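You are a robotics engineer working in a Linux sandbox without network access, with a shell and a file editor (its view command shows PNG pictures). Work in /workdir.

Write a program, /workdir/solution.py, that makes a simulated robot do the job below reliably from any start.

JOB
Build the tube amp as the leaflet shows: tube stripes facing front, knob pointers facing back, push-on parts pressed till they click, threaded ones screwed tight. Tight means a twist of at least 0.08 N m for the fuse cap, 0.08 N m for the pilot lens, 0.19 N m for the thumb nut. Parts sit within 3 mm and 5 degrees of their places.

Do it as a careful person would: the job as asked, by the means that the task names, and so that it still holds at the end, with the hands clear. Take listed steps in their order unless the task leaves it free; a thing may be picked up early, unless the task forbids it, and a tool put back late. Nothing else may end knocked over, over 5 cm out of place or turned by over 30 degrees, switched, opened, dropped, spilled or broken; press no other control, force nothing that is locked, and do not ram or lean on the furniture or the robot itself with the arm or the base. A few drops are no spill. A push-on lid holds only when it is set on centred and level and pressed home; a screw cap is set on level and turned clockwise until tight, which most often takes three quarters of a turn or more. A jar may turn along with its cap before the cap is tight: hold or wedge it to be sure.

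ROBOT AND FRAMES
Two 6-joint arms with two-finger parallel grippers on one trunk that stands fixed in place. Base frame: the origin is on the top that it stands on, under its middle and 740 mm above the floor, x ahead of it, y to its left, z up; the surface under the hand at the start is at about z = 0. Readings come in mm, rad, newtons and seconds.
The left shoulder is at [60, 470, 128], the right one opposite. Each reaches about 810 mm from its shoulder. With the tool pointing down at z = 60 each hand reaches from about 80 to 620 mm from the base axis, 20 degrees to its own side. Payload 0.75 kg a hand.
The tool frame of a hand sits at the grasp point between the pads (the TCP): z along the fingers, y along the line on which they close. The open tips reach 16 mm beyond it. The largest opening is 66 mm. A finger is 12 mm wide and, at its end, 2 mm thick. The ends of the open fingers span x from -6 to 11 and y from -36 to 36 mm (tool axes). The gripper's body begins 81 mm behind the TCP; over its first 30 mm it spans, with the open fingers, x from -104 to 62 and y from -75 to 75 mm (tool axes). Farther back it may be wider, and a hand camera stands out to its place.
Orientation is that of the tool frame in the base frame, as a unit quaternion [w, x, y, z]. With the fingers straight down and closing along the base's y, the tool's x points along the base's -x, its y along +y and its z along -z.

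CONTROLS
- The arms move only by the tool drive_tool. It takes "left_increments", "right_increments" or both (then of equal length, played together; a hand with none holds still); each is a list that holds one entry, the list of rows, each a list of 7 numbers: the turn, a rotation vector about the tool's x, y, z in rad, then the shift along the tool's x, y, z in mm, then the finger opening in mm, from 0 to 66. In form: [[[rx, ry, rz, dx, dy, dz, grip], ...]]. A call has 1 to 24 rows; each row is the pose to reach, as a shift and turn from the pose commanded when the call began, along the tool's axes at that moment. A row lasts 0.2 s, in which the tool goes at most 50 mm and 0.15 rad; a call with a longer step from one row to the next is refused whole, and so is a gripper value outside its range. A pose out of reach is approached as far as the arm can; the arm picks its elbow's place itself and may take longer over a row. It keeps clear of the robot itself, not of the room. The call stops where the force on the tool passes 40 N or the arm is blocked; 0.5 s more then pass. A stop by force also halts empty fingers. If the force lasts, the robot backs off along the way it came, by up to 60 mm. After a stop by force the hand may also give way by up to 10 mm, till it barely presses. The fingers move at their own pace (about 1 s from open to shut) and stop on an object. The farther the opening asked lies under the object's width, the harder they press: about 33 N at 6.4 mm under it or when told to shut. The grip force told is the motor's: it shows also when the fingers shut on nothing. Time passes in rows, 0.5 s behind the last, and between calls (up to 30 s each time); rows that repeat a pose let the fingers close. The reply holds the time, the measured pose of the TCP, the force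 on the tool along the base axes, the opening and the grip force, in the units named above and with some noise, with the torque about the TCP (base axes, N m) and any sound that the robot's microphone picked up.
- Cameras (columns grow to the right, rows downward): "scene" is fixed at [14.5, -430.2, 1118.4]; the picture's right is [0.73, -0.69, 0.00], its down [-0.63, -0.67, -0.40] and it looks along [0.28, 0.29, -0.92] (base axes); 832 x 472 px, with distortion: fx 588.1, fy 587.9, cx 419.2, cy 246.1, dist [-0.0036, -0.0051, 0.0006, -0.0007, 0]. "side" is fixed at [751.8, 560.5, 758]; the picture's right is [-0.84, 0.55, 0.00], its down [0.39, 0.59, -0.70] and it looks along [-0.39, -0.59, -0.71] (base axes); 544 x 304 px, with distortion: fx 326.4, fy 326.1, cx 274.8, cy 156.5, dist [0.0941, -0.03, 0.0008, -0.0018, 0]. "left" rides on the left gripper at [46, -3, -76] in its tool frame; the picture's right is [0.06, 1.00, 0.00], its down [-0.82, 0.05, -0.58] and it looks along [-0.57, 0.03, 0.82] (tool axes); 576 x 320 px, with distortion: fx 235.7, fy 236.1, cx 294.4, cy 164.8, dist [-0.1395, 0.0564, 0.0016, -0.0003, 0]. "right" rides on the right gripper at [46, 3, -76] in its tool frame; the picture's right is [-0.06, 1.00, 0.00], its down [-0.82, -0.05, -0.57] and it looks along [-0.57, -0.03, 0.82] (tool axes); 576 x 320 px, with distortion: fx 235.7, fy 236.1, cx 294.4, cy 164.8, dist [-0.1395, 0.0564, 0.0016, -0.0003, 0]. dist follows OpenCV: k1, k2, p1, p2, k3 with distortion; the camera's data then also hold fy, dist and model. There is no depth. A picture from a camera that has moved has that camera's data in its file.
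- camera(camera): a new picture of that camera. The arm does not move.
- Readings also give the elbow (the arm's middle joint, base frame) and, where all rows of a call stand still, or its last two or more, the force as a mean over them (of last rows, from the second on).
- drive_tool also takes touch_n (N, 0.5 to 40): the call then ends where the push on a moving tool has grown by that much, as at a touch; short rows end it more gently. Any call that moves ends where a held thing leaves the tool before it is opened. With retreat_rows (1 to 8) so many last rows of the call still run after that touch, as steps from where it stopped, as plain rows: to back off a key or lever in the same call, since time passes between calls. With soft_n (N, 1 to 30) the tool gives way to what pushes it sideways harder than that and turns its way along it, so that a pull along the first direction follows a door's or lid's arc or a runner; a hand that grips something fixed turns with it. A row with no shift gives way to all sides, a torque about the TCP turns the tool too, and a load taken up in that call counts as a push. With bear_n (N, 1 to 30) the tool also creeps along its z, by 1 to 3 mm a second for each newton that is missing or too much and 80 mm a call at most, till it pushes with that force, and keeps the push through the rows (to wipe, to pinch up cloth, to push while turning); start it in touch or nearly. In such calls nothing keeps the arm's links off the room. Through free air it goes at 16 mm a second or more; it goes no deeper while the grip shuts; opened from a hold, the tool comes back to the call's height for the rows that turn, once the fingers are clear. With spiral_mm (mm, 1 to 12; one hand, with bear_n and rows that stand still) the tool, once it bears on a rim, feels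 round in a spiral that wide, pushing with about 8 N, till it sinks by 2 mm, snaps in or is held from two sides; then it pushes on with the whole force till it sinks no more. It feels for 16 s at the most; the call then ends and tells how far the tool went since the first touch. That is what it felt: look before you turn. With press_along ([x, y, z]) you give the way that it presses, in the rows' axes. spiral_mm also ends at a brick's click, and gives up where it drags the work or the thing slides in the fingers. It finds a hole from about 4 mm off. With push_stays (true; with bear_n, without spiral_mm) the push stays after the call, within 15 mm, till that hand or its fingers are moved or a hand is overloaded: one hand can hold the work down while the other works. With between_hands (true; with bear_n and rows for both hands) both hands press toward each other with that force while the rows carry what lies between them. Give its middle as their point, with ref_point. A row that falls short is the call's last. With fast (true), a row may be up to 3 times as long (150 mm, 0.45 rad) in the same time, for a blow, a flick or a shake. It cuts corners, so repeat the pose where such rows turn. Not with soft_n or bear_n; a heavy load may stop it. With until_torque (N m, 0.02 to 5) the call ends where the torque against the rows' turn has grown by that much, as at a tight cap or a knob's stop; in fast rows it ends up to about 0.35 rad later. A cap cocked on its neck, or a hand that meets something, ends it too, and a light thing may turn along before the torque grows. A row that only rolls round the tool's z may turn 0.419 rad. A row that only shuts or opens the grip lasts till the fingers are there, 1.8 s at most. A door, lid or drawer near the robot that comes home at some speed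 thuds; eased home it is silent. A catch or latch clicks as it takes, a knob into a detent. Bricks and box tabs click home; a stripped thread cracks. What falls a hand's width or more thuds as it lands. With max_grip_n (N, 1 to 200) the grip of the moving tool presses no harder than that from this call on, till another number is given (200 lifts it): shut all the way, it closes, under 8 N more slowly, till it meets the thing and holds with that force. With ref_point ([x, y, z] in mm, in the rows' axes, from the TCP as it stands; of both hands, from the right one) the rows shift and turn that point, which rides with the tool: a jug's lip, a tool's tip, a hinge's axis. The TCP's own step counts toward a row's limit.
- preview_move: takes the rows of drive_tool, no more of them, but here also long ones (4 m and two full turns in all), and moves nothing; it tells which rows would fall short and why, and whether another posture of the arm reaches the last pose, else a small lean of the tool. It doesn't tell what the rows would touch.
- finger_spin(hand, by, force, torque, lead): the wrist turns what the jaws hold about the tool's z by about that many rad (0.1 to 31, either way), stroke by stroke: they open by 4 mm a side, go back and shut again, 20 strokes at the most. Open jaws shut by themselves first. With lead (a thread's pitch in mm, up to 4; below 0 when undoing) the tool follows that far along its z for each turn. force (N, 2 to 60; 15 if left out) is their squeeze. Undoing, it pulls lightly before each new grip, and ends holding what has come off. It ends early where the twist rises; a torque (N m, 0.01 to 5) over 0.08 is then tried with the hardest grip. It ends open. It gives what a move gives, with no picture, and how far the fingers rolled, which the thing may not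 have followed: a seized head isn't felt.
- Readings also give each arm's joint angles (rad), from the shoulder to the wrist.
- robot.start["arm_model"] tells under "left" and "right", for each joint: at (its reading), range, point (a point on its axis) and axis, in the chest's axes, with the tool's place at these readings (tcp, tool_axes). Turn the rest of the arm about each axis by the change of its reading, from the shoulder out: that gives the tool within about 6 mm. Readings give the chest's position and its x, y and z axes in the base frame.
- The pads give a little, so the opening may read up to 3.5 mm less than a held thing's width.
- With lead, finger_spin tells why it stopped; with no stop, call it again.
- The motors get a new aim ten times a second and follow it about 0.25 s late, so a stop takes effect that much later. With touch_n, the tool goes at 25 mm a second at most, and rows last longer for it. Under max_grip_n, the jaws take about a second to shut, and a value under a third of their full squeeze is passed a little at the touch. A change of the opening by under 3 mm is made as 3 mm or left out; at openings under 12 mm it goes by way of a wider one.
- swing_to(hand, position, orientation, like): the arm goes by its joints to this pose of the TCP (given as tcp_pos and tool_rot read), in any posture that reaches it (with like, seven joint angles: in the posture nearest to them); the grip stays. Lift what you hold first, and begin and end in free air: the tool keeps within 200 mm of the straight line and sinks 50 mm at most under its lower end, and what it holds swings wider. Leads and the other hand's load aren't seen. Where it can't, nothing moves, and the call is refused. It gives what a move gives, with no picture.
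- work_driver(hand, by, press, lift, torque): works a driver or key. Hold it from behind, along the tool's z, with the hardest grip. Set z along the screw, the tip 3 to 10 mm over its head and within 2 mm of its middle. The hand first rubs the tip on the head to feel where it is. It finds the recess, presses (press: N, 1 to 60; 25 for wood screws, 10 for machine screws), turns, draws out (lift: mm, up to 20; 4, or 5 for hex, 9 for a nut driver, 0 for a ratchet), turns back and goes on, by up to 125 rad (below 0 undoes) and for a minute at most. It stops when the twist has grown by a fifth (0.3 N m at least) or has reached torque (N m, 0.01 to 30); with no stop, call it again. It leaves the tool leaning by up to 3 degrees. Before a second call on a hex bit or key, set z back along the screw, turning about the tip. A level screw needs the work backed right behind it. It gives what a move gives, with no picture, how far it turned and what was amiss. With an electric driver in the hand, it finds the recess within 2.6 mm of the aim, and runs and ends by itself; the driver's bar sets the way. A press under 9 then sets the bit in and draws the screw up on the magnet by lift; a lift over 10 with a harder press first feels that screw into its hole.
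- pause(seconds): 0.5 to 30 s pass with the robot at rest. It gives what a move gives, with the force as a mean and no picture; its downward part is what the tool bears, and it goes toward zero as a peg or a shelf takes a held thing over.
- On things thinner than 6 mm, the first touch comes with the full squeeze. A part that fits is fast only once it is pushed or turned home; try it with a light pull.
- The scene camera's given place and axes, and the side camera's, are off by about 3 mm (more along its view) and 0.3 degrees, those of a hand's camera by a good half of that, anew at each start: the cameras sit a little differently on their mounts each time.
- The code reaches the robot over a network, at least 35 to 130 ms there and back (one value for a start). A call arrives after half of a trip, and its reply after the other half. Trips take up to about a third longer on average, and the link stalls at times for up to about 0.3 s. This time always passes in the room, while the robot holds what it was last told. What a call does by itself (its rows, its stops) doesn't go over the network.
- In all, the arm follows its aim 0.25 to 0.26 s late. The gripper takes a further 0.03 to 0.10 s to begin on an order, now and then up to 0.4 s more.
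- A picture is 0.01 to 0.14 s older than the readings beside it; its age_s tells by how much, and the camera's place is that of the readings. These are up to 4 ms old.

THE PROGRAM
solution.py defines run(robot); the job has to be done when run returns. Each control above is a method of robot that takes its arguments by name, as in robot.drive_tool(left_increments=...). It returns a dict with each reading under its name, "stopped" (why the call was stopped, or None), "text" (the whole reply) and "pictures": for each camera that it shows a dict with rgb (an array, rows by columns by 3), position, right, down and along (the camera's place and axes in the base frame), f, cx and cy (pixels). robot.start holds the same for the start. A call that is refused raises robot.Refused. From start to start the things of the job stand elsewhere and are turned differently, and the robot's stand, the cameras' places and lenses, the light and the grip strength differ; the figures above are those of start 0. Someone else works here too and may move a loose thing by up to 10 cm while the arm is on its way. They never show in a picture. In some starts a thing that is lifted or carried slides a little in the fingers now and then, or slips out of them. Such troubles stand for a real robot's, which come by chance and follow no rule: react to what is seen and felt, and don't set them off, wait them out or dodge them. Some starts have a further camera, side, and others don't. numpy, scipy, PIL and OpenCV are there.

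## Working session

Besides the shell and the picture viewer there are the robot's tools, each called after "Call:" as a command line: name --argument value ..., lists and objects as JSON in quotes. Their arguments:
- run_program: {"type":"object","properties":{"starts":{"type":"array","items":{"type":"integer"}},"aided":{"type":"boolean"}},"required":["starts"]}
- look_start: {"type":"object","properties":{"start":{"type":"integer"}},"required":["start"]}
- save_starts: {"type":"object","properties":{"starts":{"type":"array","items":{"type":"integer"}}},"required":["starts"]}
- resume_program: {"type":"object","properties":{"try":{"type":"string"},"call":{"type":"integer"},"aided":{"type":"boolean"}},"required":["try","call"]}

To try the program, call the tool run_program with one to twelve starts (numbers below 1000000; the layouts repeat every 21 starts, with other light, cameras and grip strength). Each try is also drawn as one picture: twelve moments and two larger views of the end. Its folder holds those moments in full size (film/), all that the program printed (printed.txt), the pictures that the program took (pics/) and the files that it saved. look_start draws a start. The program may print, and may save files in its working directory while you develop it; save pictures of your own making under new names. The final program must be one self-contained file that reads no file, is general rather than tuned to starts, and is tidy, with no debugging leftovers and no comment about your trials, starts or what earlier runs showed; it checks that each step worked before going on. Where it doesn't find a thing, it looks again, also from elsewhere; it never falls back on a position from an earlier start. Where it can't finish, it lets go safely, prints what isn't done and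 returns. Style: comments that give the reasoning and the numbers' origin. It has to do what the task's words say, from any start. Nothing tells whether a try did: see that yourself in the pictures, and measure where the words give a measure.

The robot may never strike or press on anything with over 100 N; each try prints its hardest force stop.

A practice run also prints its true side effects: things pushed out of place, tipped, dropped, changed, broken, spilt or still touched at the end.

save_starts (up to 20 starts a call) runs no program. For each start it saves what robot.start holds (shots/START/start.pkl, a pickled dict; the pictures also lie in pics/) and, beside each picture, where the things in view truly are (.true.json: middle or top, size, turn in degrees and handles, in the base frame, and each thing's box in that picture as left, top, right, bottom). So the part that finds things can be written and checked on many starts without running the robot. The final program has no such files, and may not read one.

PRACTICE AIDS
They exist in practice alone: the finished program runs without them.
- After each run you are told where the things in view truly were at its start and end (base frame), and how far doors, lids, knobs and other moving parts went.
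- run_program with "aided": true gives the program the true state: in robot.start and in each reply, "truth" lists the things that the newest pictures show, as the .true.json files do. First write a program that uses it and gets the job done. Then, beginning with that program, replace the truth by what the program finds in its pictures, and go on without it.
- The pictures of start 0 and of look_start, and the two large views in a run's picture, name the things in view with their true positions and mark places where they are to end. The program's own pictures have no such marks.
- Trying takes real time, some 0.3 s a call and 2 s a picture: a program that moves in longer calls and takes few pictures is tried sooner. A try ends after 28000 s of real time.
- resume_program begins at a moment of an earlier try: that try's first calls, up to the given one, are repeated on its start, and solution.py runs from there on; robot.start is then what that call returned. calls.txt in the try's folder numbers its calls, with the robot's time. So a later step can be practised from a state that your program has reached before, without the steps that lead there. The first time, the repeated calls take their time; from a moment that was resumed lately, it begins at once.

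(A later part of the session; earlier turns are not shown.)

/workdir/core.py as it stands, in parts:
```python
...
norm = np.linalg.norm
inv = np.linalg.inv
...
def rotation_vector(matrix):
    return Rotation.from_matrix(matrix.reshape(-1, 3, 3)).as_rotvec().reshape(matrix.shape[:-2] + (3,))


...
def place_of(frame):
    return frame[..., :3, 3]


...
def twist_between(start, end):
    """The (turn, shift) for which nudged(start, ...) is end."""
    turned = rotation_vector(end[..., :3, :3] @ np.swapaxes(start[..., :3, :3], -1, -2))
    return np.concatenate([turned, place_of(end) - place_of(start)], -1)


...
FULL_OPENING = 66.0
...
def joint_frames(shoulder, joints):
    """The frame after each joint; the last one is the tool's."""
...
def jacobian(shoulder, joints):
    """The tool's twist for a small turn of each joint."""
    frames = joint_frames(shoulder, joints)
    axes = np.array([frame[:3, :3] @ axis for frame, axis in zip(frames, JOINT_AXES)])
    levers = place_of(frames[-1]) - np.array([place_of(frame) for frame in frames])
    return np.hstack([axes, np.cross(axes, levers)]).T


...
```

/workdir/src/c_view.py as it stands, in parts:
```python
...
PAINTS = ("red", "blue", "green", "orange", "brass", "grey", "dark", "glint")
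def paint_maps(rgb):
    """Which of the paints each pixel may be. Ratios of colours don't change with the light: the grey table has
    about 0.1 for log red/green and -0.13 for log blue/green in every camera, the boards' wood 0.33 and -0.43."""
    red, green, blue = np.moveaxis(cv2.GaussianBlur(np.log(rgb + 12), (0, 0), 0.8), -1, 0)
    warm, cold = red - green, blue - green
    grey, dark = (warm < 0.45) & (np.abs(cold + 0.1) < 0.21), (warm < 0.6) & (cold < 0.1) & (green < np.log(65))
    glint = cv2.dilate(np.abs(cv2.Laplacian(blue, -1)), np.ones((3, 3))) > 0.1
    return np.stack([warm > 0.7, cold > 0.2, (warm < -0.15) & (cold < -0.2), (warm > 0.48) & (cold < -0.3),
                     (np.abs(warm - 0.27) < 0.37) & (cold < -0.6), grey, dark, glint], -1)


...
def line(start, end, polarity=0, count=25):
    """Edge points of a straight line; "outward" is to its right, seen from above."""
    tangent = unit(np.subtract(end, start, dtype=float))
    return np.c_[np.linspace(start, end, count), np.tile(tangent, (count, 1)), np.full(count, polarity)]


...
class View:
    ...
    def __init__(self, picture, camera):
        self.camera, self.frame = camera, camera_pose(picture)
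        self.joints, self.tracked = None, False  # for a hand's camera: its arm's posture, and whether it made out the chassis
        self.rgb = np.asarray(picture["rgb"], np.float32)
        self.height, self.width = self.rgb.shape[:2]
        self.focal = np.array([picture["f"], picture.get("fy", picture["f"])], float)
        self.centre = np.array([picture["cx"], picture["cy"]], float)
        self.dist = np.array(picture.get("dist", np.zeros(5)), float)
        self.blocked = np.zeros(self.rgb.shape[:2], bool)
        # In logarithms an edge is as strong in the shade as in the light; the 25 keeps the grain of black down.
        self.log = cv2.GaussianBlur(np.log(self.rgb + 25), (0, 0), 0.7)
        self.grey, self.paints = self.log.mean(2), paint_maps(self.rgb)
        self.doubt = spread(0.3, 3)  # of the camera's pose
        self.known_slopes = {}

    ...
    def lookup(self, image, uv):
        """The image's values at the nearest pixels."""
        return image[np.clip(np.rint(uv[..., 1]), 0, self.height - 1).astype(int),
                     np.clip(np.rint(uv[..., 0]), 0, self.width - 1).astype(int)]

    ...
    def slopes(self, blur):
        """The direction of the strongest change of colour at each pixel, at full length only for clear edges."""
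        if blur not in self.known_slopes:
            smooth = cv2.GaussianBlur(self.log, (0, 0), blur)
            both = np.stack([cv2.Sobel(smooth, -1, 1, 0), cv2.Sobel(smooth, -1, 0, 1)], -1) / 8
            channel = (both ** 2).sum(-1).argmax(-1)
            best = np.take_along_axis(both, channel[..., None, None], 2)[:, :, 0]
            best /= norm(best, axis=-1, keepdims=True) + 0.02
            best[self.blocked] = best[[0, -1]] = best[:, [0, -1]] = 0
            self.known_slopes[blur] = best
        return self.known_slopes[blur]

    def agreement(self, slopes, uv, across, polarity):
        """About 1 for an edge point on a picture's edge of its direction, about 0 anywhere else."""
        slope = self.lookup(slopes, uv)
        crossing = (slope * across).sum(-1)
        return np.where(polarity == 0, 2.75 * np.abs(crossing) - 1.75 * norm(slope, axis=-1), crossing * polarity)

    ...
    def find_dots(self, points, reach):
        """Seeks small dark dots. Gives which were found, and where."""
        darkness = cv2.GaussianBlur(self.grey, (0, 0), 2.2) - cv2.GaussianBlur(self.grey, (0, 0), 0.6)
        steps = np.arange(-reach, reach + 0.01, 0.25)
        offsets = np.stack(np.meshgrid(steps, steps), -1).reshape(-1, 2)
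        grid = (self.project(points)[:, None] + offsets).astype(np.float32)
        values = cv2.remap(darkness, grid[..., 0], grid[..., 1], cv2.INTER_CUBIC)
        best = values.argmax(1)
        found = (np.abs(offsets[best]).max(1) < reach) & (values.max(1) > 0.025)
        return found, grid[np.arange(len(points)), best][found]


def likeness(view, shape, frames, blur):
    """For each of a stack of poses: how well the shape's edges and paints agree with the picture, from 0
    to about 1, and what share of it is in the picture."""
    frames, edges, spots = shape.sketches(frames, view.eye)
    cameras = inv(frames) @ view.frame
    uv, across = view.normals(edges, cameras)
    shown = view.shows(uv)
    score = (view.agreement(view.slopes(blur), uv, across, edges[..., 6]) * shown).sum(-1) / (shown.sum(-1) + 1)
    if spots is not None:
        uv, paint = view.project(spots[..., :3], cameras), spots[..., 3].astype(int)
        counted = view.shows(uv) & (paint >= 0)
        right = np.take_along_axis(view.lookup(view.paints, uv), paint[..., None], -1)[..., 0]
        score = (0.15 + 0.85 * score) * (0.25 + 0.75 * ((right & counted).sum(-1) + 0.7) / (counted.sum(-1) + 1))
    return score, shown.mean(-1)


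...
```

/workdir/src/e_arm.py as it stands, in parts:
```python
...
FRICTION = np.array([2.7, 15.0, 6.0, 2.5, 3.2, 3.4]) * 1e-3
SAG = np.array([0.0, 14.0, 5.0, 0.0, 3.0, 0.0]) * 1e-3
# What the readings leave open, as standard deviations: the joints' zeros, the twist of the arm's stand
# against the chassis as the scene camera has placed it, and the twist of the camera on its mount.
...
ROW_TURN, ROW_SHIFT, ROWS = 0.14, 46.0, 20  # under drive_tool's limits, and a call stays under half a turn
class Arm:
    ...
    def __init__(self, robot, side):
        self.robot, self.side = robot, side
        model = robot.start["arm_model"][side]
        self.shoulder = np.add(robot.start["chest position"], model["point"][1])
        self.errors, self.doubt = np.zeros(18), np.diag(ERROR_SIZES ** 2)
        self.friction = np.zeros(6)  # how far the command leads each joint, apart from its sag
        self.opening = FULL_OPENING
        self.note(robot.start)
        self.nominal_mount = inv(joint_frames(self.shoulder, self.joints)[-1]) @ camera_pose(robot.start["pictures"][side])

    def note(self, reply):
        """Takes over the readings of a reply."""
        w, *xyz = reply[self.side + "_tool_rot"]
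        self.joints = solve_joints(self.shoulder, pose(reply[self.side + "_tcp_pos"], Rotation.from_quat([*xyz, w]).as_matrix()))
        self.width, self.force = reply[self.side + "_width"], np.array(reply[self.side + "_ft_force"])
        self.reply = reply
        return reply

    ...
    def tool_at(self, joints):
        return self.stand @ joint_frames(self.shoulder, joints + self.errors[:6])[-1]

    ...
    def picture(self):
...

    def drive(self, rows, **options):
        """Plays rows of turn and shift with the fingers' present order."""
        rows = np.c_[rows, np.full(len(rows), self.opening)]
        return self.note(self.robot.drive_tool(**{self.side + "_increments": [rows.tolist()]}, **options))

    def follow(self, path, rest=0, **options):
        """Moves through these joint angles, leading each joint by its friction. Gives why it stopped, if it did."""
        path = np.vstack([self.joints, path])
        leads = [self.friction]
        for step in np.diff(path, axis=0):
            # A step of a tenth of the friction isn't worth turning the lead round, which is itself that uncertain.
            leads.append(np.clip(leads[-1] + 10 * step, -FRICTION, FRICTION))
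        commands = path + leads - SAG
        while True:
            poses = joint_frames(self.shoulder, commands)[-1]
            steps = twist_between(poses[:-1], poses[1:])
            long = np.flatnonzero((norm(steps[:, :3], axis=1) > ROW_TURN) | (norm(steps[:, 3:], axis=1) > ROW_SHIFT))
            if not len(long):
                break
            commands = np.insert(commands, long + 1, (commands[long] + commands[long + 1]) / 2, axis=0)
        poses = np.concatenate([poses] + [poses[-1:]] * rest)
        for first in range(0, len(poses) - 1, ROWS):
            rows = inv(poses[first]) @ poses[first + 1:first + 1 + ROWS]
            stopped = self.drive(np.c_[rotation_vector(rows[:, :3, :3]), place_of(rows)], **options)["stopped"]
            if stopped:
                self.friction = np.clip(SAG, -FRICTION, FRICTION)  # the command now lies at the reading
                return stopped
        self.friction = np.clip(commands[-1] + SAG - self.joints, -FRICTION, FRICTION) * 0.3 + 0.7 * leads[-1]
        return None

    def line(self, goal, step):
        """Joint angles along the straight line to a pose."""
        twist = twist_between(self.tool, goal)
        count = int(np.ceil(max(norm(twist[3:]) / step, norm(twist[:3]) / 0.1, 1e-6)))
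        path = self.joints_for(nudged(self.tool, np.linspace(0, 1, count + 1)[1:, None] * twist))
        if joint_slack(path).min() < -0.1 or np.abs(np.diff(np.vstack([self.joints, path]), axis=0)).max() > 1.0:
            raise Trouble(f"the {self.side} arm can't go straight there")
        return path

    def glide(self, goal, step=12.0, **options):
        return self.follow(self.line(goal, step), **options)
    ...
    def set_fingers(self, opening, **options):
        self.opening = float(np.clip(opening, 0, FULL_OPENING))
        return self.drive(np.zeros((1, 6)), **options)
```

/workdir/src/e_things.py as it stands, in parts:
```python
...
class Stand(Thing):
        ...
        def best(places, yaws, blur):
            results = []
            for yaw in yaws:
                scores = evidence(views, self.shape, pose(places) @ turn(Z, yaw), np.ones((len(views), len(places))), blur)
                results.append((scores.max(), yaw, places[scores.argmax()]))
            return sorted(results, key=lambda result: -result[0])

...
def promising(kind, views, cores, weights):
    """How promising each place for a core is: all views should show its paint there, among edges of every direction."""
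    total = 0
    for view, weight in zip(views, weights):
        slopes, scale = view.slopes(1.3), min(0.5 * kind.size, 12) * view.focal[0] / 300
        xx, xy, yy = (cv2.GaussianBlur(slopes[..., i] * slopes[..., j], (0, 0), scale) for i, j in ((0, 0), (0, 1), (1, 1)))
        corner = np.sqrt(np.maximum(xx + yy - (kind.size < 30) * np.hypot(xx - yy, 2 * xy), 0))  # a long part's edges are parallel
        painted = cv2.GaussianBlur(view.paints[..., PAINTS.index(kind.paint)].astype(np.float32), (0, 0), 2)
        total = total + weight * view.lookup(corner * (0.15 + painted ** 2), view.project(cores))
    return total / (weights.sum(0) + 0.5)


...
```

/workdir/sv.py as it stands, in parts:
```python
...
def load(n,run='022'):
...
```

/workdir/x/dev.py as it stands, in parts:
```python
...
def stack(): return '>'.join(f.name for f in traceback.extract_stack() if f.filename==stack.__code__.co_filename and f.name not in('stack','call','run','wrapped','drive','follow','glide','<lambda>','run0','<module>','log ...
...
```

```bash
cd /workdir; grep -rhoa "[^|]\{0,160\}the commanded[^|]\{0,200\}" runs/*/printed.txt runs/*/calls.txt 2>/dev/null | sed 's/[0-9.-]\+/N/g' | sort | uniq -c | sort -rn | head -5; ls runs | tail -15 | tr '\n' ' '; grep -n -i "stop" runs/023_start5/trace.txt | cut -c1-330; grep -B3 -A1 -i "stop" runs/023_start5/trace.txt | cut -c1-200; tail -3 runs/023_start11/trace.txt; tail -3 runs/023_start20/trace.txt; cat sv.py
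```

```text
      4 stopped in row N (right hand): the force on the tool passed its limit at N N (the readings are from after the stop); the commanded pose is now the measured one [ N N   N] [N, N, N]
      4  stopped in row N (left hand): it sank and bears again, or is held from two sides; the commanded pose is now the measured one
      3  stopped in row N (right hand): the force on the tool changed by as much as was asked; the commanded pose now lies on the row's line, as far along as the tool got
      3  stopped in row N (left hand): the force on the tool changed by as much as was asked; the commanded pose now lies on the row's line, as far along as the tool got
      1 stopped in row N (right hand): the held thing left the tool; the commanded pose is now the measured one [N N  N] [N, N, N]
022_start4 022_start6 022_start7 023_start0 023_start10 023_start11 023_start15 023_start16 023_start17 023_start19 023_start20 023_start3 023_start5 023_start8 023_start9 234:[221]     l inspect>look_closely>look_from_best>travel 16  t611 p[-108.3  326.2  123.4] w62.4 F[-0.1  0.8 -1.5] Tz-0.01 stopped in row 16 (left hand): the force on the tool passed its limit at 47 N (the readings are from after the stop)
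[218] INSPECT 78 shield@[429. 236.  23.] ax[-100.   -9.    0.] 0.64 -> shield@[429. 238.  23.] ax[-99. -10.   0.] ok [np.float64(200.0), np.float64(62.0), np.float64(50.0), array([71., 68.]), np.float
[219]     l inspect>look_closely>look_from_best>travel 20  t606 p[-145.5  297.5  100.7] w66.0 F[-0.1 -1.   4.6] Tz0.02 
[220]   look l inspect>look_closely>look_from_best 
[221]     l inspect>look_closely>look_from_best>travel 16  t611 p[-108.3  326.2  123.4] w62.4 F[-0.1  0.8 -1.5] Tz-0.01 stopped in row 16 (left hand): the force on the tool passed its limit at 47 N (t
[222]     l inspect>look_closely>look_from_best>travel 16  t615 p[-145.7  351.4   76.4] w66.0 F[2.3 1.4 4.5] Tz0.03 
[72]   look r get_to_know>calibrate>look_from_best tracked
[73]     r get_to_know>calibrate>look_from_best>travel 16  t179 p[ 10.4  -5.  154.8] w65.9 F[ -6.8 -14.4  -4.5] Tz-0.04 
[74]   look r get_to_know>calibrate>look_from_best tracked
[5]     l get_to_know>calibrate>look_from_best>travel 20  t19 p[305.1 333.  348.4] w66.0 F[-11.7   1.1  -9.1] Tz-0.03 
[6]     l get_to_know>calibrate>look_from_best>travel 14  t23 p[115.6   7.1 156.2] w66.0 F[-14.5  13.3  -4.1] Tz0.00 
[7]   look l get_to_know>calibrate>look_from_best tracked
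from dv import *
NAMES={'tube shield':'shield','filter capacitor':'capacitor','power tube':'power tube','rectifier tube':'rectifier','small tube':'small tube','amp knob':'knob','tube guard':'guard'}
def load(n,run='022'):
    d=pickle.load(open(f'runs/{run}_start{n}/survey.pkl','rb'))
    views=[]
    for l in d['log']:
        v=View(l['pic'],l['side'])
        if 'frame' in l: v.frame=l['frame'];v.joints=l['joints'];v.tracked=l['tracked']
        views.append(v)
    class R: start=d['start']
    c=Cell(R)
    for a,(e,C) in zip(c.arms,d['err']): a.errors,a.doubt=e,C
    for s,f in zip([c.chassis,*c.boards,c.leaflet],d['stands']): s.frame=f;s.doubt=spread((.1,.1,1.5),(6,6,.4))
    for v,l in zip(views,d['log']):
        if v.camera!='scene' and v.joints is not None:
            a=c.arms[v.camera=='right'];v.block_fingers(inv(a.mount),l['width'] or 66);f=v.frame;a.locate(v);v.frame=f
    T={}
    for t in d['start']['truth'] if isinstance(d['start']['truth'],list) else d['start']['truth']['things']: T[(t['name'],tuple(np.round(t['centre'],0)))]=t
    T=list(T.values())
    tc=[t for t in T if t['name']=='amp chassis'][0];c.gauge=c.chassis.frame@inv(shift(*tc['centre'][:2])@turn(Z,rad(tc['yaw']))@shift(0,1))
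    return c,views,T,d
def err(c,T,p):
    mid=apply(inv(c.gauge)@p.frame,[[0,0,p.kind.height/2]])[0]
    return min([norm(mid-t['centre']) for t in T if NAMES.get(t['name'])==p.kind.name],default=-1)
```

```bash
cd /workdir
python3 - <<'E'
import re
def sub(f,a,b,n=1):
    s=open(f).read();assert s.count(a)>=1,(f,a);open(f,'w').write(s.replace(a,b) if n==0 else s.replace(a,b,n))
f='src/c_view.py'
sub(f,'''    """Which of the paints each pixel may be. Ratios''','''    """Which of the paints each pixel may be, a bit for each. Ratios''')
sub(f,'''    return np.stack([warm > 0.7, cold > 0.2, (warm < -0.15) & (cold < -0.2), (warm > 0.48) & (cold < -0.3),
                     (np.abs(warm - 0.27) < 0.37) & (cold < -0.6), grey, dark, glint], -1)''','''    return np.packbits([warm > 0.7, cold > 0.2, (warm < -0.15) & (cold < -0.2), (warm > 0.48) & (cold < -0.3),
                        (np.abs(warm - 0.27) < 0.37) & (cold < -0.6), grey, dark, glint], 0, bitorder="little")[0]''')
sub(f,'''        self.rgb = np.asarray(picture["rgb"], np.float32)
        self.height, self.width = self.rgb.shape[:2]''','''        rgb = np.asarray(picture["rgb"], np.float32)
        self.height, self.width = rgb.shape[:2]''')
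sub(f,'np.zeros(self.rgb.shape[:2], bool)','np.zeros(rgb.shape[:2], bool)')
sub(f,'''        self.log = cv2.GaussianBlur(np.log(self.rgb + 25), (0, 0), 0.7)
        self.grey, self.paints = self.log.mean(2), paint_maps(self.rgb)''','''        self.log, self.paints = cv2.GaussianBlur(np.log(rgb + 25), (0, 0), 0.7), paint_maps(rgb)''')
sub(f,'''self.known_slopes[blur] = best
''','''self.known_slopes[blur] = best.astype(np.float16)  # dozens of views are kept at a time
''')
sub(f,'slope = self.lookup(slopes, uv)\n','slope = self.lookup(slopes, uv).astype(float)\n')
sub(f,'''        darkness = cv2.GaussianBlur(self.grey, (0, 0), 2.2) - cv2.GaussianBlur(self.grey, (0, 0), 0.6)''','''        grey = cv2.transform(self.log, np.full((1, 3), 1 / 3))
        darkness = cv2.GaussianBlur(grey, (0, 0), 2.2) - cv2.GaussianBlur(grey, (0, 0), 0.6)''')
sub(f,'''        right = np.take_along_axis(view.lookup(view.paints, uv), paint[..., None], -1)[..., 0]
''','''        right = (view.lookup(view.paints, uv) >> paint) % 2 == 1
''')
f='src/e_things.py'
sub(f,'slopes, scale = view.slopes(1.3), min','slopes, scale = view.slopes(1.3).astype(np.float32), min')
sub(f,'view.paints[..., PAINTS.index(kind.paint)].astype(np.float32)','(view.paints >> PAINTS.index(kind.paint) & 1).astype(np.float32)')

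f='src/e_arm.py'
sub(f,'''# What the readings leave open''','''STIFFNESS = np.array([43, 265, 227, 10.4, 37, 10.4]) * 1e3  # N mm per rad, from pushing on the chassis
# What the readings leave open''')
sub(f,'''        self.friction = np.zeros(6)  # how far the command leads each joint, apart from its sag
        self.opening = FULL_OPENING
        self.note(robot.start)
''','''        self.opening, self.part, self.clicks = FULL_OPENING, None, 0
        self.note(robot.start)
        self.command, self.friction = self.joints - SAG, np.zeros(6)  # the latter: how far the command leads each joint
''')
sub(f,'''        self.reply = reply
''','''        self.torque, self.reply = np.array(reply[self.side + "_wrist_torque"]), reply
        self.clicks += "snap" in reply["text"]
''')
s=open(f).read()
a=s.index('    def drive(self');b=s.index('    def line(self')
s=s[:a]+'''    def drive(self, rows, **options):
        """Plays rows of turn and shift with the fingers' present order. Gives why it stopped, if it did."""
        rows = np.c_[rows, np.full(len(rows), self.opening)]
        stopped = self.note(self.robot.drive_tool(**{self.side + "_increments": [rows.tolist()]}, **options))["stopped"]
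        if stopped:
            self.command, self.friction = self.joints, np.clip(SAG, -FRICTION, FRICTION)  # a stop sets the command to the reading
        return stopped

    def strain(self, joints, force, point):
        """How far the command must lead the soft joints for the tool's point to push straight down with this force.
        A command that merely lies lower would also push sideways, and so tilt the part or slide the chassis."""
        lever = self.tool_at(joints)[:3, :3] @ point
        return -force * np.r_[np.cross(lever, Z), Z] @ jacobian(self.shoulder, joints + self.errors[:6]) / STIFFNESS

    def follow(self, path, rest=0, force=0.0, point=(0, 0, 0), pace=ROW_SHIFT, **options):
        """Moves through these joint angles, leading each joint by its friction, and pushing down if a force is given.
        The command goes at most `pace` mm a row and stands still for `rest` rows at the end."""
        leads = [self.friction]
        for step in np.diff(np.vstack([self.joints, path]), axis=0):
            # A step of a tenth of the friction isn't worth turning the lead round, which is itself that uncertain.
            leads.append(np.clip(leads[-1] + 10 * step, -FRICTION, FRICTION))
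        strains = np.array([self.strain(joints, force, point) for joints in path]) if force else 0
        commands = np.vstack([self.command, np.add(path, leads[1:]) - SAG + strains])
        while True:
            poses = joint_frames(self.shoulder, commands)[-1]
            steps = twist_between(poses[:-1], poses[1:])
            long = np.flatnonzero((norm(steps[:, :3], axis=1) > ROW_TURN) | (norm(steps[:, 3:], axis=1) > pace))
            if not len(long):
                break
            commands = np.insert(commands, long + 1, (commands[long] + commands[long + 1]) / 2, axis=0)
        poses = np.concatenate([poses] + [poses[-1:]] * rest)
        for first in range(0, len(poses) - 1, ROWS):
            rows = inv(poses[first]) @ poses[first + 1:first + 1 + ROWS]
            stopped = self.drive(np.c_[rotation_vector(rows[:, :3, :3]), place_of(rows)], **options)
            if stopped:
                return stopped
        self.command, self.friction = commands[-1], leads[-1]
        if not force:  # in free air the readings show where the command truly lies
            self.friction = 0.7 * self.friction + 0.3 * np.clip(self.command + SAG - self.joints, -FRICTION, FRICTION)
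            self.command = self.joints + self.friction - SAG
        return None

'''+s[b:]
s=s.replace('''        return self.drive(np.zeros((1, 6)), **options)
''','''        self.drive(np.zeros((1, 6)), **options)
''')
open(f,'w').write(s)
E
grep -rn "heard" runs/01[0-9]*/printed.txt | head -3 | cut -c1-260; python3 - <<'E'
import pickle
d=pickle.load(open('/workdir/shots/0/start.pkl','rb'));print(d.keys());print(d['text'][-900:])
E
sed -n 118,126p runs/023_start0/calls.txt | cut -c1-150; ls runs/023_start0 runs/023_start0/pics | head -20
```

```text
runs/011_start4/printed.txt:15:  bear 30 {}: t=80.3 tcp=[ 234.  -109.    75.5] w=19.7 F=[-1.1 -6.1 36.8] T=[-66.  28.   1.] right joints allow a turn about the tool's z of: [4.538, -1.396] | heard: snap
runs/011_start4/printed.txt:32:  bear 30 {}: t=116.3 tcp=[ 240.9 -149.9   75.8] w=20.9 F=[-0.4 -3.7 30. ] T=[-48.  25.   8.] right joints allow a turn about the tool's z of: [1.222, -4.887] | heard: snap
runs/011_start4/printed.txt:49:  bear 30 {}: t=154.8 tcp=[ 244.5 -183.4   75.9] w=20.4 F=[-3.3 -6.7 29.5] T=[-48.  24.   8.] right joints allow a turn about the tool's z of: [3.142, -2.793] | heard: snap
dict_keys(['stopped', 'text', 'time', 'left_tcp_pos', 'left_tool_rot', 'left_ft_force', 'left_wrist_torque', 'left_width', 'left_grasp_force', 'left_joint angles', 'left_elbow', 'right_tcp_pos', 'right_tool_rot', 'right_ft_force', 'right_wrist_torque', 'right_width', 'right_grasp_force', 'right_joint angles', 'right_elbow', 'chest position', 'chest axes', 'pictures', 'arm_model'])
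time: 0.0
left_tcp_pos: [370.3, 260.3, 248.7]
left_tool_rot: [-0.004, 0.001, 1.0, 0.004]
left_ft_force: [0.0, 0.3, 0.6]
left_wrist_torque: [-0.04, -0.02, 0.01]
left_width: 66.0
left_grasp_force: 0.1
left_joint angles: [0.595, 0.061, 0.0, 1.429, 0.0, 1.663, 0.592]
left_elbow: [123.9, 427.0, 424.1]
right_tcp_pos: [349.7, -57.9, 245.8]
right_tool_rot: [-0.004, -0.001, 1.0, -0.006]
right_ft_force: [1.6, 2.0, 1.2]
right_wrist_torque: [-0.06, 0.05, -0.03]
right_width: 66.0
right_grasp_force: 0.0
right_joint angles: [0.958, 0.654, 0.0, 0.52, 0.002, 1.983, 0.956]
right_elbow: [191.9, -281.9, 329.9]
chest position: [-0.1, 0.1, 128.0]
chest axes: [[1.0, 0.0, 0.0], [0.0, 1.0, 0.0], [0.0, 0.0, 1.0]]
118 270.9 s camera
119 274.2 s drive_tool
120 304.3 s camera
121 309.4 s drive_tool
122 310.7 s drive_tool
123 344.4 s drive_tool
124 344.9 s camera
125 350.8 s drive_tool
126 352.3 s drive_tool
runs/023_start0:
calls.txt
film
film.png
log.pkl
pics
printed.txt
solution.py
trace.txt

runs/023_start0/pics:
000_left.json
000_left.png
000_right.json
000_right.png
000_scene.json
000_scene.png
000_side.json
000_side.png
005_scene.json
```

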